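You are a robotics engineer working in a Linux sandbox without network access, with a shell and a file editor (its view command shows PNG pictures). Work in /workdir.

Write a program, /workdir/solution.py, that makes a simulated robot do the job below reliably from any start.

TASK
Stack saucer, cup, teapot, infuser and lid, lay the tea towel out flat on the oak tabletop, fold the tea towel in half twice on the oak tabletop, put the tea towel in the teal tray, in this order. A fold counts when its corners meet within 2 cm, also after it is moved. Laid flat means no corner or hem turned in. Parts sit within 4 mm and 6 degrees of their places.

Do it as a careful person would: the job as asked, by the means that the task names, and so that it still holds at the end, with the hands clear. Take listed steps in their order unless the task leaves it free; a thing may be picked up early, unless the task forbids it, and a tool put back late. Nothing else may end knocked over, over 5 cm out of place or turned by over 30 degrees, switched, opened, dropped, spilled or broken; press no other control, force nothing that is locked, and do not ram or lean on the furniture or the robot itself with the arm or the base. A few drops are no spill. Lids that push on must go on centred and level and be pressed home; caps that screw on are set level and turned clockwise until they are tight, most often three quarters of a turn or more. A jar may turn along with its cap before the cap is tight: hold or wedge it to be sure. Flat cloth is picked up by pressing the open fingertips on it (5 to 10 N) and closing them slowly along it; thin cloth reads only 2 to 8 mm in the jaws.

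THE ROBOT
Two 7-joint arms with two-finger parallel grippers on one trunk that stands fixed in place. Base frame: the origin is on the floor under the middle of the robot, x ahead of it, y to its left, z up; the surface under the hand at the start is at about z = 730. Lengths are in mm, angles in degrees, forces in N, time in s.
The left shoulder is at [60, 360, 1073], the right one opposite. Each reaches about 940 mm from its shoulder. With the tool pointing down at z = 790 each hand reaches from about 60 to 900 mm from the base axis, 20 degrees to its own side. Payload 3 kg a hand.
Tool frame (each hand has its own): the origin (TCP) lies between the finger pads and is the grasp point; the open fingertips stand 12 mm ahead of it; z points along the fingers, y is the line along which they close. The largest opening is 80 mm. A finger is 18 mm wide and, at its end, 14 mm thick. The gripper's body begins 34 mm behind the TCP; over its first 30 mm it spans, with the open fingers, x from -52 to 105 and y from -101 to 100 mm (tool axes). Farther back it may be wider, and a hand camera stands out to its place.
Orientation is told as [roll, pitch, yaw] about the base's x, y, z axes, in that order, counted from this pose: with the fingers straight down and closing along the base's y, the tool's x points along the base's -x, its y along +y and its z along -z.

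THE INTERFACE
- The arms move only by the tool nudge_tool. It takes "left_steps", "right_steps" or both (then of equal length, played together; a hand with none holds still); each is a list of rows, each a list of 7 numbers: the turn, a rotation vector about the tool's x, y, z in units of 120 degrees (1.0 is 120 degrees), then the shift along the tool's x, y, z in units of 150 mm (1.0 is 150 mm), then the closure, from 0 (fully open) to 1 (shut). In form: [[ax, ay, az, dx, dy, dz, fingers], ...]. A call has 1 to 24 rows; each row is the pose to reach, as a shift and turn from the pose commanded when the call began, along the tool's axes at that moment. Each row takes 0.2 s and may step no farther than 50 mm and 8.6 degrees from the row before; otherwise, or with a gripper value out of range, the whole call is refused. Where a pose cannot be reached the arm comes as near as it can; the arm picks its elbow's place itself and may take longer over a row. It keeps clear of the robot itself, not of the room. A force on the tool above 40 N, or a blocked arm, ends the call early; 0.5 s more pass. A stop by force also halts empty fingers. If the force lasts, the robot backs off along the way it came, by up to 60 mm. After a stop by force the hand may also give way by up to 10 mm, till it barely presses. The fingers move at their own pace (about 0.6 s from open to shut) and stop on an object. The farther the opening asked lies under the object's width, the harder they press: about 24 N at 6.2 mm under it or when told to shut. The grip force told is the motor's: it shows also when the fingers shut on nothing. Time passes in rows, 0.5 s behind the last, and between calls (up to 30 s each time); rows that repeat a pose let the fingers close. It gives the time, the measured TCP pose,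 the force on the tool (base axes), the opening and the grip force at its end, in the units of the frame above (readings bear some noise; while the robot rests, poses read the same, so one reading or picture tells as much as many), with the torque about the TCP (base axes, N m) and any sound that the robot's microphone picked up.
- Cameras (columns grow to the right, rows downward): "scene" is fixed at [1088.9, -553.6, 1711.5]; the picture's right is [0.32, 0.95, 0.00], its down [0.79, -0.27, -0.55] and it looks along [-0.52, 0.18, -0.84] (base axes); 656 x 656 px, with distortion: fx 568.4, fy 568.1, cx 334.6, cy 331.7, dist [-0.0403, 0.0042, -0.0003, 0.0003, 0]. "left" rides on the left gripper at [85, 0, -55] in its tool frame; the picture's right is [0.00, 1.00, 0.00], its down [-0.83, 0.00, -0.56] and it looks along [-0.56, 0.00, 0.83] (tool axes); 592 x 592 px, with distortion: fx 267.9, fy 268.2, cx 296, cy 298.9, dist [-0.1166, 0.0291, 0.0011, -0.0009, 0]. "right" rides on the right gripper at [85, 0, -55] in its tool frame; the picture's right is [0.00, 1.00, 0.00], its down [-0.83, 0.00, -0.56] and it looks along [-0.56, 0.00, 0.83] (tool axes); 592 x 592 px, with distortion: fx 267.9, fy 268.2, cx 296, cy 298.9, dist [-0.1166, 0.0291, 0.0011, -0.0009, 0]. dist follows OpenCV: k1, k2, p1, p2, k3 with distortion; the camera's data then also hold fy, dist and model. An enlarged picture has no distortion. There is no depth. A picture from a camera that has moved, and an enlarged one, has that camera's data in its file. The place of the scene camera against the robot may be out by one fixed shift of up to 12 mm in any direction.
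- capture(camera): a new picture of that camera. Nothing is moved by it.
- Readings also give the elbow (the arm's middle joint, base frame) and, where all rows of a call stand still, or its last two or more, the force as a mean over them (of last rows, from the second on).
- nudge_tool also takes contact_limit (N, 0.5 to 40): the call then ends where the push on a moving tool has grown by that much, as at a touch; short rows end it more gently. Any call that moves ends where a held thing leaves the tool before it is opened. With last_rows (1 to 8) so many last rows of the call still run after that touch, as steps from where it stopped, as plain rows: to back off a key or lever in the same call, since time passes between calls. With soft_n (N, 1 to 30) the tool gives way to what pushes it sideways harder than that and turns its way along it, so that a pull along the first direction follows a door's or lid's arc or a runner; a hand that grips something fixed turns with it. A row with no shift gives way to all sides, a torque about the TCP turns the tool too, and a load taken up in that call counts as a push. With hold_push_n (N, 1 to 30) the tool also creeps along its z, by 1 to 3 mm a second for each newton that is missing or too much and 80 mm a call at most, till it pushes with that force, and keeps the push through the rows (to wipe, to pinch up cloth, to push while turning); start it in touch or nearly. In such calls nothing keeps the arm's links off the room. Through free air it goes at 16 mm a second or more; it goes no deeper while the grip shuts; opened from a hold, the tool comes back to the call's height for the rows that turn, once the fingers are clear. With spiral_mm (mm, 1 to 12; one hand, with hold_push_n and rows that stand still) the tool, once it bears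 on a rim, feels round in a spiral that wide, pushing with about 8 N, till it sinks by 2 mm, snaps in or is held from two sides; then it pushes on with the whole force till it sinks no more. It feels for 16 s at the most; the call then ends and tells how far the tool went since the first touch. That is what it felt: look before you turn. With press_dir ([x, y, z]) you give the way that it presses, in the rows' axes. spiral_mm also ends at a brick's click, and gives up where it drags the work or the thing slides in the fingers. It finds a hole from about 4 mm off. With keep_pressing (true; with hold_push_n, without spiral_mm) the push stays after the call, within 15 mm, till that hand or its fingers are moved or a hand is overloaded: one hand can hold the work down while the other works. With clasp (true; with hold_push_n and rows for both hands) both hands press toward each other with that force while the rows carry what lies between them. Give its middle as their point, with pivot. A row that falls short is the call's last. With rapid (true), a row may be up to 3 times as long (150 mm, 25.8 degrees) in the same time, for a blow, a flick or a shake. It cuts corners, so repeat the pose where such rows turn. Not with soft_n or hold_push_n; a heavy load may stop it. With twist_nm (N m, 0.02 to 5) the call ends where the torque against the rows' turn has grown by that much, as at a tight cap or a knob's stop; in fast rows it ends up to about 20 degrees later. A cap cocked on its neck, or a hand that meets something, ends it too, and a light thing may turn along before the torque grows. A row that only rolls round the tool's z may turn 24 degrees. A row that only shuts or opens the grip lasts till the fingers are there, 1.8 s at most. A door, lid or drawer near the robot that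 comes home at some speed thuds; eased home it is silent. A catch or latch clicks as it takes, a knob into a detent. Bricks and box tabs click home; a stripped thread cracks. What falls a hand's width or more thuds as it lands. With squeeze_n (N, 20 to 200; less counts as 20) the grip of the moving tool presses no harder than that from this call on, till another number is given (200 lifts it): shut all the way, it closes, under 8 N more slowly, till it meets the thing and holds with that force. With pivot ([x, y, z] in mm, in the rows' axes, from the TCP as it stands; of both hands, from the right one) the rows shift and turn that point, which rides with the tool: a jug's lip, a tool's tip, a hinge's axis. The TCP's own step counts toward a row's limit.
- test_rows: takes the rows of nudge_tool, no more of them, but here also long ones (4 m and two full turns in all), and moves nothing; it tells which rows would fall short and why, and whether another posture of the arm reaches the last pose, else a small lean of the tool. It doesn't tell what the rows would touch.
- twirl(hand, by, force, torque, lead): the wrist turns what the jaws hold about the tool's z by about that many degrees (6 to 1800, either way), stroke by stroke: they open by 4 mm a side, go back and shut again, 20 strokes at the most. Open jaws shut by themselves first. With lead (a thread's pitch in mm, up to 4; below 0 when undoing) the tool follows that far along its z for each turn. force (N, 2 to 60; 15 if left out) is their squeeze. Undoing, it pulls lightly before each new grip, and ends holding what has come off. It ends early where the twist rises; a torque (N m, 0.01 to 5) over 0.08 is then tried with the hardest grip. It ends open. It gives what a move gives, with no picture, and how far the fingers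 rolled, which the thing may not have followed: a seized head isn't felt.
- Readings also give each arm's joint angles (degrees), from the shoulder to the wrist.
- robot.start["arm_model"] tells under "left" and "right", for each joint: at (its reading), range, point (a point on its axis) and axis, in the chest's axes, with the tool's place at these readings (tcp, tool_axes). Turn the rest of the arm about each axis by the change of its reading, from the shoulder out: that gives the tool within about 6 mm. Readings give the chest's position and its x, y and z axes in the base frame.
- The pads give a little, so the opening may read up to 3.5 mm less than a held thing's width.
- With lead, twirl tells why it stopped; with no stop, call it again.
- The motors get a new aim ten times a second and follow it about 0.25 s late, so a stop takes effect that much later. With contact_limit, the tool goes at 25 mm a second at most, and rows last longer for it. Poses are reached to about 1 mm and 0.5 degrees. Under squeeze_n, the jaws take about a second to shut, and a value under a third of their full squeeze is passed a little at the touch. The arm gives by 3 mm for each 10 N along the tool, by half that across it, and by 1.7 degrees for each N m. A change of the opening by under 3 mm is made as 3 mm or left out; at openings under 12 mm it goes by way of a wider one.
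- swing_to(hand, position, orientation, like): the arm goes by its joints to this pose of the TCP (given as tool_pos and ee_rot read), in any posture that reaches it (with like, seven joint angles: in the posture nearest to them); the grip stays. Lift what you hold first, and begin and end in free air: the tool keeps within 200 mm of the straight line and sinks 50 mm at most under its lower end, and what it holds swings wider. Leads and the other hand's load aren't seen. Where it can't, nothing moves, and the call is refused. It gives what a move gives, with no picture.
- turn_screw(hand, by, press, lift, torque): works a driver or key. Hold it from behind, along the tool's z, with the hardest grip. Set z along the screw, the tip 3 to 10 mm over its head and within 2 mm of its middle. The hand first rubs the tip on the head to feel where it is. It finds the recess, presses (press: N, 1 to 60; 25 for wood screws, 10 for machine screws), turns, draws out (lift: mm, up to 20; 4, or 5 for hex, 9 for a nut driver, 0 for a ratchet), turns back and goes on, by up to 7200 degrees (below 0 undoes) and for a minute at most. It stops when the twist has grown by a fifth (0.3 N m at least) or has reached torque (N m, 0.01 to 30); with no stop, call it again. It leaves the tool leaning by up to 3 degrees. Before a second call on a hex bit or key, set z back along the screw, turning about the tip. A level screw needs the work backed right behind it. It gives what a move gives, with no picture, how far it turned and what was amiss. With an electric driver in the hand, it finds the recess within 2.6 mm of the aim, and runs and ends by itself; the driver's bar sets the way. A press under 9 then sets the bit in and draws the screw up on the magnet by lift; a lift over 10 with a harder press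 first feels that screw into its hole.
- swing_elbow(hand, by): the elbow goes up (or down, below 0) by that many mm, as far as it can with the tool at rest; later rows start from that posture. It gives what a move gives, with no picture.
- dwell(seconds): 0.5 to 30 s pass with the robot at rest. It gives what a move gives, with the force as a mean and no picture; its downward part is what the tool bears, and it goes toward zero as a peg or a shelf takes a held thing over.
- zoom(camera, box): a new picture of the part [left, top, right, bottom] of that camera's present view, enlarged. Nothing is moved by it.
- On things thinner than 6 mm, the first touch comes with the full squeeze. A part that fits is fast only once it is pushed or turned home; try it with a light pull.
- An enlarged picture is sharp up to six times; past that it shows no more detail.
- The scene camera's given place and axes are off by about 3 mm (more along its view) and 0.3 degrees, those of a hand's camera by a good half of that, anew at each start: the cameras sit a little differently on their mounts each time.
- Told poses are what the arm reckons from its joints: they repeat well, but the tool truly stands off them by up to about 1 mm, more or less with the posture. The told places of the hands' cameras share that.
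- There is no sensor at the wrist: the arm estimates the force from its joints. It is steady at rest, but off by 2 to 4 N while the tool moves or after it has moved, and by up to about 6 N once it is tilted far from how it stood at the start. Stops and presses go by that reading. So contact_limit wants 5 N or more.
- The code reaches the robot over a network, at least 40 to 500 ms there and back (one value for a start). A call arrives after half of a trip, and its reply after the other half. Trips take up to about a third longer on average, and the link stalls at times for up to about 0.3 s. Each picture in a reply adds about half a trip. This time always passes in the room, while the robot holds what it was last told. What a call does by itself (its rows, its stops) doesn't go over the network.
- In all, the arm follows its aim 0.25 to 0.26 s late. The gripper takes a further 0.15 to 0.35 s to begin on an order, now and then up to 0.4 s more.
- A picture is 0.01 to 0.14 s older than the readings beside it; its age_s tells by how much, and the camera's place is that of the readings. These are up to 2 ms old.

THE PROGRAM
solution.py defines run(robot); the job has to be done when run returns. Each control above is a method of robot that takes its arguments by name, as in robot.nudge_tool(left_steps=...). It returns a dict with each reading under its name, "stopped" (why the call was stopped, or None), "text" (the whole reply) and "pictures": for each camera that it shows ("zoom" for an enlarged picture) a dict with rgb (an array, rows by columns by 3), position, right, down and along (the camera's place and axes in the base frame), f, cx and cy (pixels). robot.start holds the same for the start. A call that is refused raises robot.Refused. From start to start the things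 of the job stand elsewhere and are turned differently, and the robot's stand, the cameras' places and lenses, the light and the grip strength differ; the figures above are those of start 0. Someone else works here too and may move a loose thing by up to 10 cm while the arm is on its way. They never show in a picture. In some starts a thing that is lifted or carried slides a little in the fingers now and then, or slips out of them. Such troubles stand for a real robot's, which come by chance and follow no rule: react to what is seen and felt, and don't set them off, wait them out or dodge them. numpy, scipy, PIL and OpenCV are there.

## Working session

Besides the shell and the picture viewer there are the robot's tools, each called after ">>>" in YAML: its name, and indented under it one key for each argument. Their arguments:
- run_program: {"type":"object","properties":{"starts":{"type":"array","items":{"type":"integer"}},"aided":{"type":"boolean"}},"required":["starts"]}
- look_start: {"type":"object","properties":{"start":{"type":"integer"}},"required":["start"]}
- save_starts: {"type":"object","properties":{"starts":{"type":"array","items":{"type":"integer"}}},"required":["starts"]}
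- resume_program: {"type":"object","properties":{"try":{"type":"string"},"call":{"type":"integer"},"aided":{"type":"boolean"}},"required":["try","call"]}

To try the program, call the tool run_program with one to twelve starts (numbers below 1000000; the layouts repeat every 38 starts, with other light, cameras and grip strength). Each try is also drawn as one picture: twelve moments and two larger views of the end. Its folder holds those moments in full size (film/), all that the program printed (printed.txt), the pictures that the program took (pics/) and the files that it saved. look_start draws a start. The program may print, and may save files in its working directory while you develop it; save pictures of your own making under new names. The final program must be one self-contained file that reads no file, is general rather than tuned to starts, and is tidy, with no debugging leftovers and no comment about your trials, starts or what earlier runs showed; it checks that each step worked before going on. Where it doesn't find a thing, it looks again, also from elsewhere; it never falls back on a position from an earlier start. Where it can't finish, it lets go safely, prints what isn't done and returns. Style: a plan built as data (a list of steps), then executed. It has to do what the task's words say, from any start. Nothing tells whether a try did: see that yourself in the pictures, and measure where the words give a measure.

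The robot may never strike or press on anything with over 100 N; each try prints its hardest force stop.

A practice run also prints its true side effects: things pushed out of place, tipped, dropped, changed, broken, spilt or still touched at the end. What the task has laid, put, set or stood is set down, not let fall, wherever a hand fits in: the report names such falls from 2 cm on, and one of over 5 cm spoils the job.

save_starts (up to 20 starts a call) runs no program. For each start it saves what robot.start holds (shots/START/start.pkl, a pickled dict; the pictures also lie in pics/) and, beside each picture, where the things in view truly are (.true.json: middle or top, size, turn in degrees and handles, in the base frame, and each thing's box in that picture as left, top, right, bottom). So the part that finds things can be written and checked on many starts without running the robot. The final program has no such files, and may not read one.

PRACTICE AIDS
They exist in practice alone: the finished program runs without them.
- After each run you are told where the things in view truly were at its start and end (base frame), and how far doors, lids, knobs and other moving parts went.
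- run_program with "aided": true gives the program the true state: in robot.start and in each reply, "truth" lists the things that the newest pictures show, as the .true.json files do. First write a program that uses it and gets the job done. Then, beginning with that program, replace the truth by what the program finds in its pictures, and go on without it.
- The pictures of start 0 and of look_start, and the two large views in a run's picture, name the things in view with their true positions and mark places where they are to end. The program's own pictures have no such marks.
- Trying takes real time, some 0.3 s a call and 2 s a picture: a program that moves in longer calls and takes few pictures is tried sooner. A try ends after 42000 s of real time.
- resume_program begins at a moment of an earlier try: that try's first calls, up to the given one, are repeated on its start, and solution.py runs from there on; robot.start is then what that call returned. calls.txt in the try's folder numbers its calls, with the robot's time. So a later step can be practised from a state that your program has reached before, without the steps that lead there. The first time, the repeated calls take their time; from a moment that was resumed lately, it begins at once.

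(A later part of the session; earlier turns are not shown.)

```bash
cd /workdir; cat dev/dbg.py; cat dev/poses.py; diff dev/b112/towel.py dev/towel.py; diff dev/b112/fold.py dev/fold.py;  diff dev/b112/cloth.py dev/cloth.py; ls runs | tail -5; head -5 runs/113_start571/calls.txt; ls -la --time-style=full-iso runs/113_start571 | head
```

```text
# ---- development only
import os, pickle, re, sys
START = int(re.search(r'start(\d+)', os.getcwd()).group(1)) if re.search(r'start(\d+)', os.getcwd()) else -1
LOG = open('log.txt', 'a', buffering=1) if START >= 0 else sys.stdout
TRUTH = {}
JOB = []
NCALL = [0]
def log(*a): print(*a, file=LOG)
def r1(v): return np.round(np.asarray(v, float), 1).tolist()
STD = ('time_s', 'left_', 'right_', 'chest', 'left joints', 'right joints')
_call = Rig.call
def _logged(self, control, **kw):
    t = time.time()
    if not TRUTH:
        for th in self.robot.start.get('truth') or []: TRUTH[th['name']] = th
    rep = _call(self, control, **kw); NCALL[0] += 1
    for th in rep.get('truth') or []: TRUTH[th['name']] = th
    s = '#%d %s' % (NCALL[0], control)
    if control in ('nudge_tool', 'swing_to', 'dwell'):
        for h in HANDS:
            if h+'_steps' in kw or kw.get('hand') == h:
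                s += ' %s[%d] %s %s F%s w%.1f/%.0f' % (h[0].upper(), len(kw.get(h+'_steps', [])), rep[h+'_tool_pos'], rep[h+'_ee_rot'], rep.get(h+'_mean force', rep[h+'_wrist_force']), rep[h+'_width'], rep[h+'_finger_force'])
                if len(kw.get(h+'_steps', [])) > 6 or control == 'swing_to': s += ' q' + str(np.round(rep[h+'_joint angles']).astype(int).tolist()).replace(' ', '')
        s += ' t=%s' % rep['time_s']
    else: s += ' %s' % kw.get('camera', '')
    if control == 'test_rows' and not any('would fall' in k for k in rep): return rep
    if control in ('capture', 'zoom'):
        pic = list(rep['pictures'].values())[0]
        os.makedirs('shots', exist_ok=True)
        cv2.imwrite('shots/%03d.png' % NCALL[0], np.asarray(pic['rgb'])[..., ::-1])
        pickle.dump(dict(pic={k: v for k, v in pic.items() if k != 'rgb'}, truth=dict(TRUTH), camera=kw['camera'], control=control,
                         cast=self.cast.get(kw['camera']), reading={k: v for k, v in self.reading.items() if k not in ('pictures', 'text', 'truth', 'arm_model')}), open('shots/%03d.pkl' % NCALL[0], 'wb'))
    extra = [l for l in rep.get('text', '').split('\n') if l and not l.startswith(STD)] if control not in ('capture', 'zoom') else []
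    log(s, 'real=%.0f' % (time.time()-t), ('STOP ' + str(rep['stopped'])) if rep.get('stopped') else '', *[e for e in extra if e != rep.get('stopped')])
    return rep
Rig.call = _logged
def truth(rig, name):
    if not TRUTH:
        for th in rig.robot.start.get('truth') or []: TRUTH[th['name']] = th
    return TRUTH[name]
def corners(rig, say=True):
    t = truth(rig, 'tea towel'); C = np.array(t['own_corners'])
    if say: log('   towel', C.astype(int).tolist(), t['lies_open'], t['top_z'], 'sides', [int(norm(C[i]-C[(i+1) % 4])) for i in range(4)])
    return C

NAMES = dict(saucer='blue-rimmed saucer', cup='wide teacup', teapot='little teapot', infuser='tea infuser', lid='teapot lid')
def fmt(a):
    if isinstance(a, Part):
        t = TRUTH.get(NAMES[a.name])
        if not t: return a.name
        c = np.array(t['centre'], float)-(14*bearing(t['yaw']) if a is CUP else 0)
        return '%s[true %s y%d t%d]' % (a.name, r1(c), t['yaw'], t['tilt'])
    if isinstance(a, Placing): return 'foot%s tilt%s h%.0f' % (r1(a.foot), r1(np.degrees(a.axis[:2])), a.handle)
    if isinstance(a, Frame): return 'frame%s %.1f' % (r1(a.centre[:2]), a.angle)
    if isinstance(a, View): return ''
    if isinstance(a, Outline): return 'outline(%.0f%% sure %.2f)' % (a.area/TOWEL.prod()*100, a.sure.mean())
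    if isinstance(a, str) and a == 'towel':
        t = TRUTH.get('tea towel')
        if not t or not JOB or not JOB[0].table: return a
        return 'TRUE%s %s' % (str([np.round(JOB[0].table.local(c)).astype(int).tolist() for c in t['own_corners']]).replace(' ', ''), t['lies_open'])
    if isinstance(a, str) and a == 'low' and 'tea towel' in TRUTH:
        C = np.array(TRUTH['tea towel']['own_corners']); i = np.argsort(C[:, 2]); return 'LOW%d%s next+%d' % (i[0], str(C[i[0]].astype(int).tolist()).replace(' ', ''), C[i[1], 2] - C[i[0], 2])
    if isinstance(a, str) and a == 'held' and 'tea towel' in TRUTH:
        C = np.array(TRUTH['tea towel']['own_corners']); rig = JOB[0].rig
        return ' '.join('%s:c%d@%d' % (h[0], np.argmin(norm(C - rig.pose(h)[0])), norm(C - rig.pose(h)[0]).min()) for h in HANDS) + ' sides' + str([int(norm(C[i] - C[(i + 1) % 4])) for i in range(4)]).replace(' ', '')
    if isinstance(a, (float, np.floating)): return '%.2f' % a
    if isinstance(a, np.ndarray): return str(r1(a))
    if isinstance(a, (tuple, list)): return '(' + ' '.join(fmt(x) for x in a) + ')'
    return str(a)
def note(*a): log('   >', *[fmt(x) for x in a])
POSES = {0: ([561.0, -400.0], 0.0, [493.0, -701.0], -2.0), 1: ([711.0, -50.0], 0.0, [643.0, -353.0], -1.0), 2: ([644.0, 78.0], 45.0, [783.0, -198.0], 47.0), 3: ([611.0, -50.0], 0.0, [537.0, -345.0], -3.0), 4: ([611.0, -400.0], 0.0, [490.0, -695.0], -5.0), 5: ([611.0, -400.0], 0.0, [543.0, -700.0], 1.0), 6: ([611.0, -50.0], 0.0, [524.0, -345.0], 5.0), 7: ([661.0, 0.0], 0.0, [622.0, -304.0], -3.0), 8: ([561.0, -400.0], 0.0, [475.0, -712.0], 0.0), 9: ([680.0, 43.0], 45.0, [825.0, -234.0], 46.0), 10: ([644.0, 149.0], 45.0, [824.0, -87.0], 46.0), 11: ([711.0, -50.0], 0.0, [607.0, -350.0], 1.0), 12: ([680.0, 114.0], 45.0, [817.0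, -166.0], 43.0), 13: ([680.0, 43.0], 45.0, [823.0, -226.0], 47.0), 14: ([680.0, 43.0], 45.0, [812.0, -248.0], 42.0), 15: ([611.0, -50.0], 0.0, [533.0, -353.0], -3.0), 16: ([611.0, -50.0], 0.0, [519.0, -351.0], 0.0), 17: ([661.0, 0.0], 0.0, [623.0, -301.0], -2.0), 18: ([680.0, 43.0], 45.0, [851.0, -217.0], 45.0), 19: ([611.0, -50.0], 0.0, [524.0, -347.0], -5.0), 20: ([680.0, 114.0], 45.0, [836.0, -144.0], 42.0), 21: ([611.0, -50.0], 0.0, [521.0, -358.0], -2.0), 22: ([680.0, 43.0], 45.0, [845.0, -197.0], 46.0), 23: ([680.0, 43.0], 45.0, [839.0, -238.0], 45.0), 24: ([680.0, 43.0], 45.0, [853.0, -209.0], 47.0), 25: ([611.0, -50.0], 0.0, [498.0, -354.0], -1.0), 26: ([511.0, -50.0], 0.0, [436.0, -351.0], 0.0), 27: ([511.0, -50.0], 0.0, [438.0, -351.0], 1.0), 28: ([661.0, 0.0], 0.0, [580.0, -306.0], -3.0), 29: ([644.0, 78.0], 45.0, [803.0, -178.0], 40.0), 30: ([680.0, 43.0], 45.0, [847.0, -207.0], 40.0), 31: ([680.0, 43.0], 45.0, [829.0, -221.0], 45.0), 32: ([511.0, -350.0], 0.0, [416.0, -652.0], 4.0), 33: ([661.0, 0.0], 0.0, [557.0, -295.0], -6.0), 34: ([644.0, 78.0], 45.0, [787.0, -205.0], 49.0), 35: ([611.0, -50.0], 0.0, [560.0, -340.0], -3.0), 36: ([680.0, 43.0], 45.0, [845.0, -198.0], 46.0), 37: ([680.0, 43.0], 45.0, [828.0, -227.0], 40.0)}

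def setup(job):
    c, a, b, ba = POSES[START % 38]; job.table = tb = Frame((*c, 0), a)
    job.tray = Frame((*b, 0), ba) if b else Frame(tb.at(-80, -300), a)
    job.tea_tray = Frame(tb.at(-71, 278), tb.angle); z = 4.
    for p in PARTS: job.placings[p] = Placing(tb.at(-176, 230, z), UP, tb.angle); z += p.seat
    job.placings[SAUCER] = Placing(tb.at(-176, 230, 4.), UP); job.towel = tb.at(-80, -20)
def true_outline(job):
    C = np.array(truth(job.rig, 'tea towel')['own_corners'], float); o = Outline.__new__(Outline)
    if np.cross(C[1] - C[0], C[2] - C[1])[2] < 0: C = C[::-1]
    o.rim = np.vstack([np.linspace(C[i], C[(i + 1) % 4], int(norm(C[i] - C[(i + 1) % 4]) / 2), endpoint=False) for i in range(4)]); o.middle = C.mean(0)
    return o
def miss(job, what, angle=None):
    C = np.array(truth(job.rig, 'tea towel')['own_corners'], float)
    if START >= 0 and 'scene' in job.rig.robot.start['pictures'] and 'Mock' not in str(type(job.rig.robot)):
        x, y = np.clip(View(job.rig.robot.start['pictures']['scene']).project(np.array(truth(job.rig, 'tea towel')['centre'], float)), 85, 570)
        job.rig.call('zoom', camera='scene', box=[int(x - 80), int(y - 80), int(x + 80), int(y + 80)])
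    if angle is None: angle = job.table.angle if job.crease is None else job.crease
    L = Frame(C.mean(0), angle).local(C); f = lambda v: str(np.round(v).astype(int).tolist()).replace(' ', '')
    D = [norm(C[i] - C[j]) for i, j in ((0, 3), (1, 2), (0, 1), (3, 2), (0, 2), (1, 3))]
    log('   > MISS', what, f(L), 'f1', f(D[:2]), 'max', int(max(D)), 'top', int(truth(job.rig, 'tea towel').get('top_z', 0) - 730), 'w', [job.rig.width(h) for h in HANDS if job.holds(h)], 't', job.rig.reading['time_s'])
145a146
>     They first part by so much more, to pull the cloth taut; a hard pull on the bias would leave it askew for good.
149a151
>     pull: float
155,156c157,158
< BY_DIAGONAL = Trail(450.0, ((253.0, 275.0), (245.0, 215.0), (125.0, 150.0), (0.0, 62.0)), ((109.0, 230.0), (222.0, 46.0)), (105.0, 158.0))
< BY_LONG_EDGE = Trail(350.0, ((290.0, 310.0), (282.0, 245.0), (140.0, 165.0), (0.0, 62.0)), ((200.0, 230.0), (262.0, 0.0)), (180.0, 220.0))
---
> BY_DIAGONAL = Trail(438.0, 7.0, ((253.0, 275.0), (245.0, 215.0), (125.0, 150.0), (0.0, 62.0)), ((109.0, 230.0), (222.0, 46.0)), (105.0, 158.0))
> BY_LONG_EDGE = Trail(350.0, 32.0, ((290.0, 310.0), (282.0, 245.0), (140.0, 165.0), (0.0, 62.0)), ((200.0, 230.0), (262.0, 0.0)), (180.0, 220.0))
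312c314
<     span = hang_taut(job, lay, trail.path, trail.span + 32.0) - 8.0
---
>     span = hang_taut(job, lay, trail.path, trail.span + trail.pull) - 7.0
314c316
<     if span > DIAGONAL - 2.0:
---
>     if span > BY_DIAGONAL.span - 4.0:
6,7d5
< RIDGE = 64.0
< TWO_LAYERS = (3.5, 9.0)
20,48d17
< def pinch_single(job, poses):
<     """Pinches both ends of a line on one layer of cloth."""
<     if pleat(job, poses).min() < 0.6:
<         unpleat(job, HANDS)
<         raise Failed("the towel's middle line was not gripped")
< 
< 
< def pinch_double(job, poses):
<     """Pinches a line on two layers: first its creased end, which is lifted so that both rise in a ridge to the open end.
< 
<     A pleat there that has not taken both layers, or has doubled, is smoothed out and made again.
<     """
<     rig = job.rig
<     second, first = sorted(HANDS, key=lambda hand: poses[hand][0] @ bearing(job.crease))
<     pleat(job, {first: poses[first]})
<     (p, axes), line = rig.aim[first], at_height(poses[second][0] - poses[first][0], 0.0)
<     top = p + UP * RIDGE + unit(line) * (norm(line) - np.sqrt(norm(line) ** 2 - RIDGE ** 2) - 2.0)
<     leant = poses_of({first: (top, yaw_of(axes)), second: stage_of(poses)[second]})[first][1]
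<     axes = max(axes, leant, key=lambda x: arm_gap(posed_balls(first, top, x), posed_balls(second, *poses[second])))
<     rig.move(first, (top, axes), step=20.0, persist=2); miss(job, 'ridge')
<     for inward in (0.0, 5.0, -3.0):
<         p, axes = poses[second]
<         if TWO_LAYERS[0] < pleat(job, {second: (p - unit(line) * inward, axes)})[0] < TWO_LAYERS[1]:
<             jaw(job, second); return
<         miss(job, 'thin'); jaw(job, second)
<         unpleat(job, [second]); miss(job, 'smoothed')
<     raise Failed("the towel's middle line was not gripped")
< 
< 
51c20
<     """How a fold is made: the pinching and how far in from each end, the way down, and the size that it gives.
---
>     """How a fold is made: the grips to try and how far in from each end, the way down, and the size that it gives.
56c25
<     pinching: object
---
>     grips: tuple
63,64c32,33
< FIRST_FOLD = Fold(pinch_single, (INSET, INSET), fold_path(185.0, 55.0), TOWEL / (2, 1) + 4.0, 35.0)
< SECOND_FOLD = Fold(pinch_double, (INSET + 2.0, INSET - 2.0), fold_path(119.0, 85.0), PACKET[::-1] + 4.0, 35.0)
---
> FIRST_FOLD = Fold((ONE_LAYER, ONE_LAYER), (INSET, INSET), fold_path(194.0, 55.0), TOWEL / (2, 1) + 4.0, 35.0)
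> SECOND_FOLD = Fold((PRESSED, TWO_LAYERS, PRESSED), (INSET + 5.0, INSET - 4.0), fold_path(120.0, 85.0), PACKET[::-1] + 4.0, 35.0)
115c84
<         for cost, poses in press_pairs(job, dict(zip(HANDS, order)), PLEAT_GAP):
---
>         for cost, poses in press_pairs(job, dict(zip(HANDS, order)), TWO_LAYERS.gap):
135c104
<             reachable(job, sorted(pinches, key=lambda option: option[0])[:3], PLEAT_GAP)
---
>             reachable(job, sorted(pinches, key=lambda option: option[0])[:3], TWO_LAYERS.gap)
178,185c147,148
< def fold(job, way, outlook):
<     """Folds the towel on the middle line that runs along job.crease, and checks the outline that this gives."""
<     frame, size = job.outline.box(job.crease)
<     places = (size[0] / 2 - np.array(way.insets)) * (-1.0, 1.0)
<     ends = [frame.at(u, job.outline.edges_across(frame, u * 0.8).mean()) for u in places]
<     note('ends', [job.table.local(e) for e in ends], 'towel')
<     poses = reachable(job, line_options(job, ends), PLEAT_GAP)
<     job.go(above(poses, PLEAT_GAP))
---
> def plan_tilted_fold(job, way, outlook):
>     """The lay and the tilt for a fold, with less of a tilt where the arms leave no room for it."""
188c151,169
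<             lay = plan_fold(job, way, outlook, tilt)
---
>             return plan_fold(job, way, outlook, tilt), tilt
>     raise Stuck("no way was found to lay the fold down")
> 
> 
> def fold(job, way, outlook):
>     """Folds the towel on the middle line that runs along job.crease, and checks the outline that this gives.
> 
>     Pleats that have not taken every layer, or have doubled, are smoothed out and made again.
>     """
>     for grip in way.grips:
>         frame, size = job.outline.box(job.crease)
>         places = (size[0] / 2 - np.array(way.insets)) * (-1.0, 1.0)
>         ends = [frame.at(u, job.outline.edges_across(frame, u * 0.8).mean()) for u in places]
>         note('ends', [job.table.local(e) for e in ends], 'towel')
>         poses = reachable(job, line_options(job, ends), grip.gap)
>         job.go(above(poses, grip.gap))
>         lay, tilt = plan_tilted_fold(job, way, outlook)
>         note('tilt', tilt)
>         if pinch(job, poses, grip):
189a171,173
>         miss(job, 'thin')
>         smooth(job, HANDS, grip)
>         job.outline = see_towel(job, closely=True); miss(job, 'smoothed')
191,193c175
<         raise Stuck("no way was found to lay the fold down")
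<     note('tilt', tilt)
<     way.pinching(job, poses)
---
>         raise Failed("the towel's middle line was not gripped")
202,203c202,203
<     rise: float
<     shut: tuple
---
>     rise: float = 0.0
>     shut: tuple = ()
210c210,212
< PLEAT_GAP = 54.0
---
> ONE_LAYER = Grip(9.0, 50.0, 18.0, 3.1, (3.1,))
> TWO_LAYERS = Grip(16.0, 54.0, 20.0, 2.0, (1.5,), 2.9, 9.0)
> PRESSED = Grip(9.0, 54.0, 0.01, least=3.3, most=9.0)
436,437c438,439
< def gather(job, hands, grip):
<     """Gathers pleats under the fingertips, takes the pressure off and closes on them. Tells whether every hand has one."""
---
> def close_on_pleats(job, hands, grip):
>     """Takes the pressure off the fingertips and closes them on the pleats that stand between them."""
439,442d440
<     job.cornered -= set(hands)
<     bear(job, hands, grip.push, grip.narrow)
<     note('gathered', 'towel')
<     rig.settle(*hands)
450d447
<         note('pinch', gap, [(rig.width(hand), rig.reading[hand + '_finger_force']) for hand in hands], 'towel')
453d449
<     return all(grip.least < rig.width(hand) < grip.most for hand in hands)
457,464c453,455
<     touch_down(job, poses, grip.gap)
<     return gather(job, poses, grip)
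< 
< 
< def pleat(job, poses):
<     """Shuts the fingertips while they still press on the cloth, so that no layer springs back. Gives the widths read."""
<     press(job, poses, PLEAT_GAP, 9.0, 0.01)
<     job.rig.gap.update(dict.fromkeys(poses, 0.0))
---
>     """Gathers pleats under the fingertips and closes on them. Tells whether every hand has one."""
>     job.cornered -= set(poses)
>     press(job, poses, grip.gap, grip.push, grip.narrow)
466,467c457,460
<     note('pleat', [(job.rig.width(hand), job.rig.reading[hand + '_finger_force']) for hand in poses], 'towel')
<     return np.array([job.rig.width(hand) for hand in poses])
---
>     if grip.shut:
>         close_on_pleats(job, poses, grip)
>     note('pinch', grip.narrow, [(job.rig.width(hand), job.rig.reading[hand + '_finger_force']) for hand in poses], 'towel')
>     return all(grip.least < job.rig.width(hand) < grip.most for hand in poses)
470c463
< def unpleat(job, hands):
---
> def smooth(job, hands, grip):
473,474c466,467
<     bear(job, hands, 9.0, OPEN)
<     release(job, hands, OPEN)
---
>     bear(job, hands, grip.push, grip.gap + 6.0)
>     release(job, hands, grip.gap + 6.0)
113_start615
113_start617
113_start620
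113_start623
113_start634
1 0.9 s test_rows
2 4.5 s nudge_tool
3 4.7 s test_rows
4 7.2 s nudge_tool
5 7.4 s capture
total 1536
drwxr-xr-x   5 agent agent    4096 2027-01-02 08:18:33.786391704 +0000 .
drwxr-xr-x 291 agent agent   12288 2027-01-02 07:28:32.666265121 +0000 ..
-rw-r--r--   1 agent agent   14707 1970-01-01 00:00:00.000000000 +0000 calls.txt
drwxr-xr-x   2 agent agent    4096 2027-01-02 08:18:33.726391701 +0000 film
-rw-r--r--   1 agent agent 1265856 1970-01-01 00:00:00.000000000 +0000 film.png
-rw-r--r--   1 agent agent   88539 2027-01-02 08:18:00.789879742 +0000 log.txt
drwxr-xr-x   2 agent agent   12288 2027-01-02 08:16:37.088037974 +0000 pics
-rw-r--r--   1 agent agent     162 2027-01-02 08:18:00.789879742 +0000 printed.txt
drwxr-xr-x   2 agent agent   12288 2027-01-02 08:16:37.110386782 +0000 shots
```

```bash
cd /workdir; cp solution.py /tmp/sol113.py; mkdir -p dev/b113; cp dev/{core,sight,tea,job,stack,cloth,towel,fold,main,hooks,dbg}.py dev/b113/; printf 'def run(robot):\n    return\n' > solution.py
```

```text
(no output)
```

>>> resume_program:
  try: "113_start571"
  call: 1
  aided: true

```text
start 571: the program ran to its end; ended at 1 s after 0 calls; force stops 0; side effects: none; picture: runs/114_start571/film.png
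truly, at the start (base frame, mm): blue-rimmed saucer middle [531.0, 170.0, 741.0], turned -88.0 degrees; wide teacup middle [666.0, 174.0, 759.0], turned 92.0 degrees; little teapot middle [751.0, 252.0, 770.0], turned -88.0 degrees; tea infuser middle [597.0, 295.0, 758.0], turned -88.0 degrees; teapot lid middle [510.0, 292.0, 748.0], turned -88.0 degrees; tea towel middle [680.0, -69.0, 749.0], its own corners [[616.0, -49.0, 731.0], [600.0, -128.0, 740.0], [612.0, -91.0, 790.0], [764.0, 44.0, 731.0]], 27% lying open; oak tabletop top [711.0, -50.0, 730.0], turned -90.0 degrees; basket top [642.0, -354.0, 734.0], turned -92.0 degrees; wooden tea tray middle [634.0, 221.0, 737.0], turned -88.0 degrees; teal tray middle [642.0, -354.0, 747.0], turned -92.0 degrees
truly, at the end (base frame, mm): blue-rimmed saucer middle [531.0, 170.0, 741.0], turned -88.0 degrees; wide teacup middle [666.0, 174.0, 759.0], turned 92.0 degrees; little teapot middle [751.0, 252.0, 770.0], turned -88.0 degrees; tea infuser middle [597.0, 295.0, 758.0], turned -88.0 degrees; teapot lid middle [510.0, 292.0, 748.0], turned -88.0 degrees; tea towel middle [680.0, -69.0, 749.0], its own corners [[616.0, -49.0, 731.0], [600.0, -128.0, 740.0], [612.0, -91.0, 790.0], [764.0, 44.0, 731.0]], 27% lying open; oak tabletop top [711.0, -50.0, 730.0], turned -90.0 degrees; basket top [642.0, -354.0, 734.0], turned -92.0 degrees; wooden tea tray middle [634.0, 221.0, 737.0], turned -88.0 degrees; teal tray middle [642.0, -354.0, 747.0], turned -92.0 degrees
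```

```bash
cd /workdir; cp /tmp/sol113.py solution.py
```

```text
(no output)
```

```bash
cd /workdir; cat /tmp/seq.py; ls -d runs/0[6-9]*_start* runs/1*_start* | sed 's/_start.*//' | uniq -c | awk '$1>2{printf "%s:%s ", $2,$1}'; echo; for f in runs/0{69,70,71,72,73,74,75,76,77,78,79,8*,9*}_start*/log.txt runs/1*/log.txt; do grep -A4 -H "> tray " $f | grep -E "> tray|MISS tray|DONE|FAILED" | sed -E 's/runs\///; s/\/log.txt.//; s/TRUE.*//; s/ +> / /' | cut -c1-190; done 2>/dev/null | head -120
```

```text
import glob,re,sys
for f in sorted(sum([glob.glob('/workdir/runs/%s_*/log.txt'%r) for r in sys.argv[1:]],[])):
    s=f.split('/')[3][:12].replace('_start','/')+':'
    for l in open(f):
        m=re.search(r'> STEP (.*?) ([\d.]+) (\d+)$',l)
        if m:
            k={'lay the tea towel out flat':'L','fold the tea towel in half':'F1','fold the tea towel in half again':'F2','put the tea towel in the teal tray':'T'}.get(m[1])
            if k: s+=' | %s@%d'%(k,float(m[2]))
        m=re.search(r'> FAILED (.*) [\d.]+$',l)
        if m:
            w=m[1]
            for a in ('lay the tea towel out flat ','fold the tea towel in half again ','fold the tea towel in half ','put the tea towel in the teal tray '): w=w.replace(a,'')
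            s+=' x('+w.replace('the towel','tw').replace('the ','')[:24]+')'
        m=re.search(r'MISS (fold|tray).* f1 (\S+) max (\d+)',l)
        if m: s+=' '+(m[2] if int(m[3])>250 else 'sp'+m[3])
        if '> DONE' in l: s+=' DONE'
        if 'Traceback' in l: s+=' CRASH'
    print(s)
runs/062:12 runs/063:12 runs/064:12 runs/065:4 runs/066:4 runs/067:5 runs/068:5 runs/069:12 runs/072:12 runs/086:12 runs/113:12 
069_start570 tray seen frame[489.7, -700.7] -2.4 frame[488.4, -703.6] -2.4
069_start571 tray seen frame[641.0, -353.3] -1.5 frame[641.5, -353.4] -1.6
069_start571 tray seen frame[641.1, -353.0] -1.2 frame[641.0, -353.3] -1.5
069_start571 tray [-107.1, -76.0] [102.0, 82.9] [145.1, 203.5] [5.6, 6.2, 1.2, 2.6] 4.33 
069_start571 MISS tray [[0,-1,7],[-5,-3,9],[-1,-1,10],[7,4,5]] f1 [9,5] max 14 top 22 w [] t 665.1
069_start571 DONE 665.10
069_start572 tray seen frame[787.0, -200.2] 46.9 frame[786.8, -200.4] 47.0
069_start573 tray seen frame[536.6, -345.7] -3.3 frame[536.7, -344.8] -3.2
069_start573 tray seen frame[536.5, -346.2] -3.4 frame[536.6, -345.7] -3.3
069_start573 tray [-100.2, -71.4] [113.7, 88.5] [143.1, 202.4] [4.5, 4.2, 3.7, 3.2] 2.88 
069_start573 MISS tray [[3,1,9],[-4,5,11],[-3,-3,11],[4,-3,5]] f1 [6,8] max 12 top 25 w [] t 662.0
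069_start573 DONE 662.00
069_start573 tray seen frame[536.6, -345.9] -3.3 frame[536.5, -346.2] -3.4
069_start573 tray [-96.7, -88.5] [117.0, 85.7] [146.9, 198.5] [5.3, 8.3, 4.4, 2.6] 6.03 
069_start573 MISS tray [[4,1,13],[6,-9,5],[-5,2,5],[-5,5,6]] f1 [12,15] max 17 top 27 w [] t 1108.8
069_start573 DONE 1108.80
069_start574 tray seen frame[491.1, -697.1] -4.2 frame[492.7, -695.5] -4.1
069_start575 tray seen frame[540.9, -701.9] 0.9 frame[543.1, -701.3] 0.4
069_start577 tray seen frame[621.6, -309.0] -3.4 frame[621.2, -308.0] -3.1
069_start577 tray seen frame[617.7, -307.8] -3.3 frame[621.6, -309.0] -3.4
069_start577 tray [-106.2, 101.3] [93.2, 255.2] [144.0, 195.9] [13.1, 5.9, 5.6, 2.1] 9.13 
069_start577 MISS tray [[15,-4,18],[12,8,3],[-10,-5,2],[-17,0,4]] f1 [35,26] max 35 top 26 w [] t 677.5
069_start577 FAILED put the tea towel in the teal tray the towel does not lie inside the tray 677.50
069_start577 tray seen frame[617.7, -307.6] -3.1 frame[617.7, -307.8] -3.3
069_start577 tray [-102.6, -64.6] [101.7, 83.3] [142.7, 201.5] [6.0, 3.6, 3.3, 2.5] 3.70 
069_start577 MISS tray [[7,-5,5],[-2,0,8],[-4,3,7],[-1,3,6]] f1 [11,4] max 12 top 21 w [] t 1135.8
069_start577 DONE 1135.80
069_start577 tray seen frame[616.2, -311.0] -2.3 frame[617.7, -307.6] -3.1
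069_start577 tray [-100.3, -65.6] [106.7, 94.5] [151.9, 195.0] [13.5, 14.8, 8.7, 6.0] 10.70 
069_start577 MISS tray [[6,-9,18],[8,16,5],[-8,-2,36],[-7,-5,46]] f1 [31,39] max 48 top 46 w [] t 1518.7
069_start577 FAILED put the tea towel in the teal tray the towel does not lie inside the tray 1518.70
069_start578 tray seen frame[472.8, -709.8] -0.0 frame[472.6, -710.1] 0.1
069_start579 tray seen frame[827.2, -235.6] 45.7 frame[826.7, -236.0] 45.9
069_start579 tray seen frame[827.3, -235.8] 45.8 frame[827.2, -235.6] 45.7
069_start579 tray [-98.4, -79.9] [123.5, 90.1] [143.7, 202.6] [4.1, 1.9, 3.8, 1.0] 3.02 
069_start579 MISS tray [[-3,-2,9],[6,-4,5],[-1,3,6],[-2,3,7]] f1 [6,10] max 10 top 27 w [] t 536.6
069_start579 DONE 536.60
069_start582 tray seen frame[822.8, -166.4] 43.2 frame[822.3, -166.5] 43.3
069_start582 tray seen frame[822.4, -166.4] 43.2 frame[822.8, -166.4] 43.2
069_start582 tray [-95.9, -89.3] [119.8, 71.8] [144.4, 201.9] [6.9, 3.0, 2.7, 3.1] 5.16 
069_start582 MISS tray [[-4,3,10],[-1,1,9],[10,-7,5],[-4,3,12]] f1 [2,15] max 18 top 21 w [] t 1168.5
069_start582 DONE 1168.50
069_start596 tray seen frame[435.3, -350.8] 0.2 frame[436.3, -351.3] 0.3
069_start596 tray seen frame[436.2, -351.8] 0.1 frame[435.3, -350.8] 0.2
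069_start596 tray [-101.9, -75.4] [106.7, 80.6] [145.0, 201.3] [4.9, 4.7, 9.9, 3.6] 7.09 
069_start596 MISS tray [[-8,0,7],[-7,2,5],[8,-3,5],[6,0,11]] f1 [15,16] max 16 top 25 w [] t 953.2
069_start596 DONE 953.20
069_start596 tray seen frame[436.1, -351.7] 0.1 frame[436.2, -351.8] 0.1
069_start596 tray [-95.7, -92.1] [123.1, 76.0] [142.2, 199.9] [4.4, 2.5, 2.8, 3.4] 3.04 
069_start596 MISS tray [[9,-5,5],[-5,2,10],[-5,2,8],[2,1,6]] f1 [10,2] max 17 top 25 w [] t 1430.6
069_start596 DONE 1430.60
069_start602 tray seen frame[418.9, -651.4] 3.9 frame[418.8, -649.7] 3.4
072_start608 tray seen frame[495.2, -704.1] -2.1 frame[496.3, -702.4] -2.3
072_start608 tray seen frame[493.6, -704.5] -2.3 frame[495.2, -704.1] -2.1
072_start608 tray [-99.9, -63.6] [108.8, 88.1] [143.2, 202.2] [6.0, 4.4, 7.3, 2.5] 5.09 
072_start608 MISS tray [[-3,0,7],[-2,1,5],[7,-4,5],[-2,4,9]] f1 [5,10] max 12 top 29 w [] t 790.3
072_start608 tray seen frame[493.4, -705.9] -2.2 frame[493.6, -704.5] -2.3
072_start608 tray [-96.6, -75.5] [119.4, 92.0] [142.8, 201.8] [4.3, 4.5, 4.9, 2.8] 2.97 
072_start608 MISS tray [[-4,-2,10],[8,-2,5],[-1,3,5],[-2,1,6]] f1 [5,10] max 13 top 25 w [] t 1231.7
072_start609 tray seen frame[642.7, -355.8] -1.5 frame[642.9, -355.6] -1.3
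072_start609 tray seen frame[641.3, -352.9] -1.4 frame[642.7, -355.8] -1.5
072_start609 tray [-101.0, -76.5] [105.3, 70.8] [143.3, 203.0] [4.3, 2.3, 3.3, 2.6] 1.98 
072_start609 MISS tray [[9,-4,5],[-3,-1,11],[-4,3,6],[-2,2,5]] f1 [13,6] max 14 top 21 w [] t 585.4
072_start609 tray seen frame[641.1, -353.3] -1.4 frame[641.3, -352.9] -1.4
072_start610 tray seen frame[783.9, -197.5] 47.0 frame[783.9, -197.2] 47.1
072_start610 tray seen frame[780.6, -194.4] 47.0 frame[783.9, -197.5] 47.0
072_start611 tray seen frame[538.3, -342.3] -2.9 frame[539.5, -341.5] -3.1
072_start611 tray seen frame[540.6, -344.1] -3.1 frame[538.3, -342.3] -2.9
072_start611 tray [-102.6, -69.3] [103.5, 86.6] [145.3, 200.7] [4.8, 2.3, 2.5, 3.1] 3.05 
072_start611 MISS tray [[9,0,5],[-1,0,10],[-6,0,8],[-3,0,6]] f1 [11,5] max 14 top 20 w [] t 643.8
072_start611 tray seen frame[540.5, -344.0] -3.0 frame[540.6, -344.1] -3.1
072_start612 tray seen frame[488.1, -697.0] -4.8 frame[489.7, -697.7] -4.5
072_start613 tray seen frame[541.0, -699.7] 0.6 frame[540.7, -699.5] 0.9
072_start615 tray seen frame[621.0, -302.2] -3.5 frame[621.2, -301.5] -3.3
072_start615 tray seen frame[623.0, -302.0] -3.5 frame[621.0, -302.2] -3.5
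072_start615 tray [-100.6, -69.8] [108.1, 86.8] [142.5, 201.8] [3.9, 3.2, 3.7, 1.0] 3.92 
072_start615 MISS tray [[-6,0,5],[7,3,7],[7,-3,5],[-7,0,9]] f1 [4,6] max 15 top 24 w [] t 529.6
072_start617 tray seen frame[826.7, -233.4] 45.8 frame[826.2, -232.4] 45.8
072_start617 tray seen frame[827.1, -233.2] 45.8 frame[826.7, -233.4] 45.8
072_start617 tray seen frame[826.7, -233.3] 45.4 frame[827.1, -233.2] 45.8
072_start617 tray seen frame[826.9, -233.5] 45.6 frame[826.7, -233.3] 45.4
072_start620 tray seen frame[819.8, -167.1] 43.2 frame[819.4, -167.0] 43.6
072_start623 tray seen frame[536.9, -352.5] -3.0 frame[537.8, -350.3] -3.2
072_start623 tray seen frame[535.4, -354.6] -2.9 frame[536.9, -352.5] -3.0
072_start634 tray seen frame[434.2, -352.0] 0.1 frame[435.4, -350.8] -0.0
072_start634 tray seen frame[434.7, -352.6] 0.0 frame[434.2, -352.0] 0.1
072_start634 tray [-96.1, 126.7] [102.1, 281.4] [148.0, 195.9] [4.2, 9.9, 8.9, 4.8] 8.12 
072_start634 MISS tray [[7,-10,1],[5,26,6],[-8,-8,3],[-3,-8,2]] f1 [10,36] max 36 top 37 w [] t 654.8
072_start634 FAILED put the tea towel in the teal tray the towel does not lie inside the tray 654.80
072_start634 tray seen frame[435.3, -352.6] 0.1 frame[434.7, -352.6] 0.0
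072_start634 tray [-99.2, 134.5] [101.7, 277.0] [140.0, 198.7] [5.7, 3.5, 4.0, 3.0] 3.36 
072_start634 MISS tray [[-7,-2,2],[-7,2,1],[9,-2,1],[5,2,16]] f1 [19,16] max 19 top 17 w [] t 1952.2
072_start634 FAILED put the tea towel in the teal tray the towel does not lie inside the tray 1952.20
072_start640 tray seen frame[411.7, -653.2] 3.7 frame[412.3, -654.4] 3.6
072_start640 tray seen frame[412.9, -651.6] 3.7 frame[411.7, -653.2] 3.7
072_start640 tray seen frame[413.0, -651.7] 3.7 frame[412.9, -651.6] 3.7
072_start640 tray [-85.6, -66.5] [122.6, 88.4] [144.4, 201.1] [3.4, 3.4, 2.5, 2.1] 2.62 
072_start640 MISS tray [[5,-1,5],[1,-2,13],[-4,0,6],[-3,3,5]] f1 [9,9] max 10 top 17 w [] t 1249.8
072_start640 tray seen frame[413.0, -651.8] 3.7 frame[413.0, -651.7] 3.7
086_start649 tray seen frame[536.9, -343.6] -3.4 frame[536.3, -343.9] -3.6
086_start652 tray seen frame[526.6, -345.1] 4.2 frame[526.3, -344.7] 4.2
086_start653 tray seen frame[622.3, -302.4] -3.3 frame[622.2, -302.8] -3.4
086_start655 tray seen frame[826.0, -231.9] 46.3 frame[825.6, -231.3] 46.3
086_start658 tray seen frame[816.9, -167.7] 43.0 frame[816.7, -166.6] 43.3
086_start661 tray seen frame[531.3, -352.0] -3.1 frame[531.2, -351.8] -3.0
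086_start662 tray seen frame[518.4, -349.9] -0.1 frame[518.5, -349.2] 0.2
086_start665 tray seen frame[522.0, -351.8] -5.0 frame[522.8, -351.3] -5.0
086_start667 tray seen frame[517.4, -358.5] -2.1 frame[518.4, -357.7] -2.1
086_start670 tray seen frame[856.6, -206.7] 46.4 frame[855.8, -206.1] 46.7
086_start674 tray seen frame[578.7, -308.7] -2.8 frame[578.7, -308.9] -2.8
086_start681 tray seen frame[558.6, -341.8] -2.8 frame[558.4, -340.3] -2.7
113_start571 tray seen frame[641.6, -353.3] -1.3 frame[641.5, -353.4] -1.4
113_start571 tray seen frame[640.9, -353.2] -1.3 frame[641.6, -353.3] -1.3
113_start571 tray [-101.7, -62.8] [104.0, 86.7] [145.8, 201.8] [8.4, 4.8, 1.8, 3.9] 5.93 
113_start571 MISS tray [[-3,3,8],[-3,-1,6],[11,-3,5],[-4,2,9]] f1 [2,14] max 16 top 23 w [] t 1049.5
113_start578 tray seen frame[473.1, -710.0] 0.0 frame[472.8, -710.1] 0.0
113_start579 tray seen frame[826.8, -236.9] 45.8 frame[826.7, -236.2] 45.9
113_start579 tray seen frame[827.2, -235.8] 45.8 frame[826.8, -236.9] 45.8
113_start579 tray [-189.5, 168.9] [41.8, 353.2] [139.8, 198.2] [13.8, 1.4, 1.1, 2.6] 9.44 
113_start579 MISS tray [[6,-3,1],[2,0,5],[-5,1,2],[-3,2,1]] f1 [10,7] max 11 top 17 w [] t 603.7
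```

```bash
cd /workdir; sed -n 294,348p dev/towel.py; python /tmp/seq.py 072 2>/dev/null | cut -c1-700 | head -30
```

```text
            hem = every.at(along, back, h - min(h, np.interp(abs(along), *trail.hem)))
            costs += lacking(clear_of_china(job, hem), 45.0, 5.0)
        best = np.argsort(costs + pinching_cost(job, other(keeper), next_corner(every, trail, keeper), 40.0))[:900]
        lays = every[best]
        stages = lays.stages(trail.span, trail.path)
        costs = costs[best] + edge_cost(job, keeper, *stages[-1][keeper], next_corner(lays, trail, keeper), 40.0)
        whole = costs + sum(stage_cost(job, stages[i]) for i in (0, 2, 3)) / 3
        best = np.argsort(whole)[:100]
        plans.append((whole.min(), keeper, lays[best], costs[best]))
    note('trail cost', [plan[0] for plan in plans], sorted(trusted), job.winding)
    return min(plans, key=lambda plan: plan[0])[1:]


def winding(keeper, side):
    return side if keeper == "left" else -side


def lay_trailing(job, trail, keeper, lays, costs):
    """Pulls the towel taut between the hands and trails what hangs below on the table. Gives the way it took."""
    lay = best_lay(job, "trail the towel", lays, costs, trail.span, trail.path)
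    span = hang_taut(job, lay, trail.path, trail.span + trail.pull) - 7.0
    note('crown' if trail is BY_DIAGONAL else 'longedge', 'held', keeper, lay.side)
    if span > BY_DIAGONAL.span - 4.0:
        job.cornered = set(HANDS)
    convey(job, lay.stages(span, trail.path), step=30.0)
    return lay


def lean_away(job, keeper, place):
    """Leans the keeper's tool so that its arm leaves room over a place."""
    p, axes = job.rig.aim[keeper]
    for aside in (0.5, 0.25):
        leant = leant_for_reach(keeper, p, yaw_of(axes), unit(at_height(place - p, 0.0)) * aside)
        if job.clearance(p, leant, 0.0, job.posts()) > 20.0 and job.rig.can([{keeper: (p, leant)}]):
            job.rig.move(keeper, (p, leant))
            return


def make_room(job, keeper, corner, edge):
    """Moves the keeper so that the other hand can pinch the corner an edge away, drawing that along if need be.

    Gives the corner's new place.
    """
    job.park(other(keeper))
    p, axes = job.rig.aim[keeper]
    places = Frame(p, 0.0).grid(180.0, 180.0, 20.0, 62.0)
    away = at_height(places - corner, 0.0)
    drawn = np.maximum(norm(away) - edge + 32.0, 0.0)
    corners = corner + unit(away) * drawn[..., None]
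    stage = {keeper: (places, yaw_of(axes) + wrap(heading(away) - heading(p - corner)))}
    costs = edge_cost(job, keeper, *stage[keeper], corners, 20.0) + norm(places - p) / 8.0 + drawn / 5.0
    costs += lacking(norm(away), edge - 55.0) + lacking(norm(places - p), 70.0, 5.0)
    index = choose(job, "make room at the towel's corner", costs, lambda index: legs_through(job, [candidate(index, costs.shape, stage)]))
    convey(job, [candidate(index, costs.shape, stage)], step=25.0)
    return corners[index]
072/608: | L@198 x(a corner or hem of tw is) | L@355 x(tw was not gripped by bo) | L@397 | F1@592 [4,5] | F2@658 sp13 | T@731 sp12 sp12 DONE | L@790 | F1@984 [9,8] | F2@1039 sp15 | T@1174 sp13 sp13 DONE | L@1231 x(tw was not gripped) | L@1250 | F1@1439 [10,10] | F2@1504 x(tw slipped out of finger) | L@1622 x(tw's next corner did not) | L@1792
072/609: | L@218 | F1@395 [5,8] | F2@442 sp13 | T@524 sp14 sp14 DONE | L@585 | F1@807 [7,5] | F2@861 sp12 | T@1073 sp15 sp15 x(tw's edges do not meet) | L@1157 | F1@1327 [4,7] | F2@1375 x(tw's middle line was not) | L@1587 x(tw slipped out of finger) | L@1775
072/610: x(put infuser in teapot in) | L@279 | F1@516 [29,7] | F2@572 x(tw's middle line was not) | L@750 | F1@955 [9,4] | F2@1010 x(tw's middle line was not) | L@1207 | F1@1398 [10,9] | F2@1452 sp22 | T@1512 sp22 sp23 sp24 x(hands do not get to tw) | L@1649 x(tw was not gripped) | L@1681
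072/611: | L@239 | F1@454 [2,2] | F2@508 sp15 | T@574 sp14 sp14 DONE | L@643 | F1@901 [11,9] | F2@958 sp20 | T@1021 sp20 x(tw's edges do not meet) | L@1085 x(tw did not hang open) | L@1286 x(tw did not hang open) | L@1471 x(tw did not hang open) | L@1668
072/612: x(stand teapot on cup teap) x(stand teapot on cup teap) x(put infuser in teapot in) | L@310 x(tw's next corner did not) | L@380 | F1@508 sp222 x(tw's edges do not meet) | L@570 x(a corner or hem of tw is) | L@700 x(a corner or hem of tw is) | L@784 x(a corner or hem of tw is) | L@924 x(tw was not gripped by bo) | L@963 x(tw was not gripped by bo) | L@1008 x(a corner or hem of tw is) | L@1150 x(a corner or hem of tw is) | L@1278 x(a corner or hem of tw is) | L@1372 x(tw was not gripped by bo) | L@1412 x(a corner or hem of tw is) | L@1534 x(a corner or hem of tw is) | L@1686
072/613: x(put lid on infuser lid d) | L@269 x(tw was not gripped) | L@289 x(no way was found to spre) | L@463 x(tw's next corner did not) | L@525 x(hanging corner was not g) | L@663 | F1@829 [4,6] | F2@891 x(hands do not get to tw) | L@916 | F1@1180 [9,19] | F2@1239 x(way of left hand was bar) | L@1329 x(tw was not gripped) | L@1368 x(tw was not gripped) | L@1388 x(tw did not hang open) | L@1560
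072/615: | L@205 | F1@369 [6,5] | F2@413 sp23 | T@464 sp15 sp15 DONE | L@529 x(tw was not gripped) | L@546 x(tw did not open on table) | L@777 x(tw's next corner did not) | L@821 | F1@962 [10,7] | F2@1009 sp114 x(tw's edges do not meet) | L@1171 x(lower end of hanging tow) | L@1225 x(tw's next corner did not) | L@1389
072/617: | L@218 x(a corner or hem of tw is) | L@422 | F1@521 [15,6] | F2@569 sp30 | T@627 sp29 sp30 x(hands do not get to tw) | L@729 x(hanging corner was not g) | L@826 | F1@951 [16,9] | F2@997 sp41 | T@1051 sp42 x(tw's edges do not meet) | L@1109 x(tw slipped out of finger) | L@1175 | F1@1416 [16,10] | F2@1465 sp43 | T@1521 sp43 sp42 x(hands do not get to tw) | L@1609
072/620: x(put lid on infuser lid w) | L@244 | F1@434 [7,6] | F2@476 x(tw's middle line was not) | L@628 | F1@797 [9,9] | F2@838 sp19 x(tw's edges do not meet) | L@886 x(tw's next corner did not) | L@1013 x(tw's next corner did not) | L@1063 x(hanging corner was not g) | L@1096 x(hanging corner was not g) | L@1133 x(tw did not open on table) | L@1291 x(hanging corner was not g) | L@1326 x(hanging corner was not g) | L@1364 x(tw did not open on table) | L@1492
072/623: x(put infuser in teapot in) | L@234 | F1@410 [6,5] | F2@470 x(tw's middle line was not) | L@639 x(way of right hand was ba) | L@643 x(tw was not gripped) | L@667 | F1@829 [8,2] | F2@883 x(tw's middle line was not) | L@1063 x(way of right hand was ba) | L@1067 x(hanging corner was not g) | L@1152 x(hanging corner was not g) | L@1182 | F1@1298 [3,8] | F2@1351 sp31 | T@1475 sp33 sp33 sp33 x(hands do not get to tw) | L@1576 x(tw's next corner did not) | L@1669
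072/634: | L@230 | F1@466 [5,9] | F2@516 sp15 | T@575 sp36 x(tw does not lie inside t) | L@654 | F1@824 [28,12] | F2@880 sp54 x(tw's edges do not meet) | L@1006 | F1@1232 [39,25] x(tw's edges do not meet) | L@1285 x(tw did not open on table) | L@1465 x(a corner or hem of tw is) | L@1607 | F1@1691 [15,2] | F2@1748 sp18 | T@1867 sp19 x(tw does not lie inside t) | L@1952
072/640: | L@196 | F1@398 [8,7] | F2@466 sp18 | T@539 sp18 sp17 x(hands do not get to tw) | L@622 | F1@833 sp193 x(tw's edges do not meet) | L@891 | F1@1052 [9,10] | F2@1107 sp16 | T@1188 sp10 sp10 DONE | L@1249 | F1@1431 [9,5] | F2@1492 sp18 | T@1633 sp21 sp21 x(hands do not get to tw) | L@1716
```

```bash
cd /workdir; cat /tmp/mine.py; echo ------; cat /tmp/mine2.py; echo -----; cat /tmp/pk2.py | head -50
```

```text
import glob,re,sys,numpy as np,ast
for f in sorted(sum([glob.glob('/workdir/runs/%s_*/log.txt'%r) for r in sys.argv[1:]],[])):
    L=open(f).read().split('\n'); cur=None
    for l in L:
        if '> STEP' in l:
            if cur and 'pre' in cur: print(f.split('/')[3][:12], cur.get('pre'), cur.get('slip',''), cur.get('w',''), cur.get('end',''), cur.get('fail',''))
            cur={} if 'half again' in l else None
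        if cur is None: continue
        m=re.search(r'TRUE(\[\[.*?\]\])',l)
        if m:
            C=np.array(ast.literal_eval(m.group(1)),float)
            if '> ends' in l:
                E=np.array([ast.literal_eval(x) for x in re.findall(r'\[[-\d., ]+\]',l.split('TRUE')[0])])
                u=(E[0]-E[1]); u[2]=0; u/=np.linalg.norm(u); u*=np.sign(u@(E.mean(0)-C.mean(0))); v=np.cross([0,0,1],u)
                o=[0,1,3,2] if C[:2,2].sum()>C[2:,2].sum() else [3,2,0,1]
                v*=np.sign(v@(C[o[1]]-C[o[0]])); C0=C[o]; U=C0@u; V=C0@v
                h=min(E,key=lambda e:e@u)
                cur.update(o=o,u=u,v=v,V=V); cur['pre']='du %3d %3d dv %3d %3d span %d %d in %2d bias %2d z %d %d'%(U[0]-U[2],U[1]-U[3],V[0]-V[2],V[1]-V[3],V[1]-V[0],V[3]-V[2],h@u-U[:2].mean(),h@v-V[:2].mean(),C0[0,2],C0[1,2])
            if ('> pinch' in l or '> pleat' in l) and 'o' in cur:
                D=(C[cur['o']]@cur['v']-cur['V'])*(1,-1,1,-1); cur['slip']='g %2d %2d slip %3d %3d'%(D[0],D[1],D[0]-D[2],D[1]-D[3])
        m=re.search(r'MISS pinched.* w (\[.*?\])',l)
        if m: cur['w']=m.group(1)
        m=re.search(r'MISS fold.*max (\d+)',l)
        if m: cur['end']='END '+m.group(1)
        if 'FAILED' in l: cur['fail']=l.split('again')[1][:28]
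------
import glob,re,sys,numpy as np,ast
for f in sorted(sum([glob.glob('/workdir/runs/%s_*/log.txt'%r) for r in sys.argv[1:]],[])):
    L=open(f).read().split('\n'); s=f.split('/')[3][:12].replace('_start','/'); span=0
    for l in L:
        m=re.search(r'> stretch ([\d.]+)',l)
        if m: span=float(m.group(1))
        m=re.search(r'> (crown|longedge|edge) l:c(\d)@(\d+) r:c(\d)@(\d+)',l)
        if m:
            a,b=int(m.group(2)),int(m.group(4)); k={'crown':'D','longedge':'L','edge':'e'}[m.group(1)]
            s+=' %s%s'%(k,('+' if a%2==0 else '-')+'%d'%(span+int(m.group(3))+int(m.group(5))) if k=='D' and (a-b)%2==0 else '?' if k=='D' else '')
        m=re.search(r'> flat .*TRUE(\[\[.*?\]\]) ([\d.]+)',l)
        if m and float(m.group(2))>0.93:
            C=np.array(ast.literal_eval(m.group(1)),float); a=(C[3]+C[2]-C[0]-C[1])[:2]; b=(C[1]+C[2]-C[0]-C[3])[:2]
            s+=' [%d]'%(a@b/np.linalg.norm(a)/np.linalg.norm(b)*392)
    print(s)
-----
exec(open('/tmp/pk.py').read().split("if __name__")[0])
seen=set()
for run,ns,kind in packets(sys.argv[1:]):
    try: views,o,frame,size,C,su,sv=analyse(run,ns)
    except Exception as e: continue
    Lc=frame.local(C)*(su,sv,1); b=int(np.argmin(Lc[:,2]+0.02*Lc[:,0])); seq=[b^1,(b^1)^3,b^3,b]
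    out=Lc[seq,0]-(-size[0]/2); lat=Lc[seq,1]-size[1]/2; sp=max(norm(a-b) for a in C for b in C)
    key=(run,kind,int(sp/3))
    if sp>31 or key in seen: continue
    seen.add(key)
    print('%s %s sp%2d OA IA IB OB'%(run[:3]+run[-4:],kind,sp),np.round(out).astype(int),'lat',np.round(lat).astype(int),'z',Lc[seq,2].astype(int))
```

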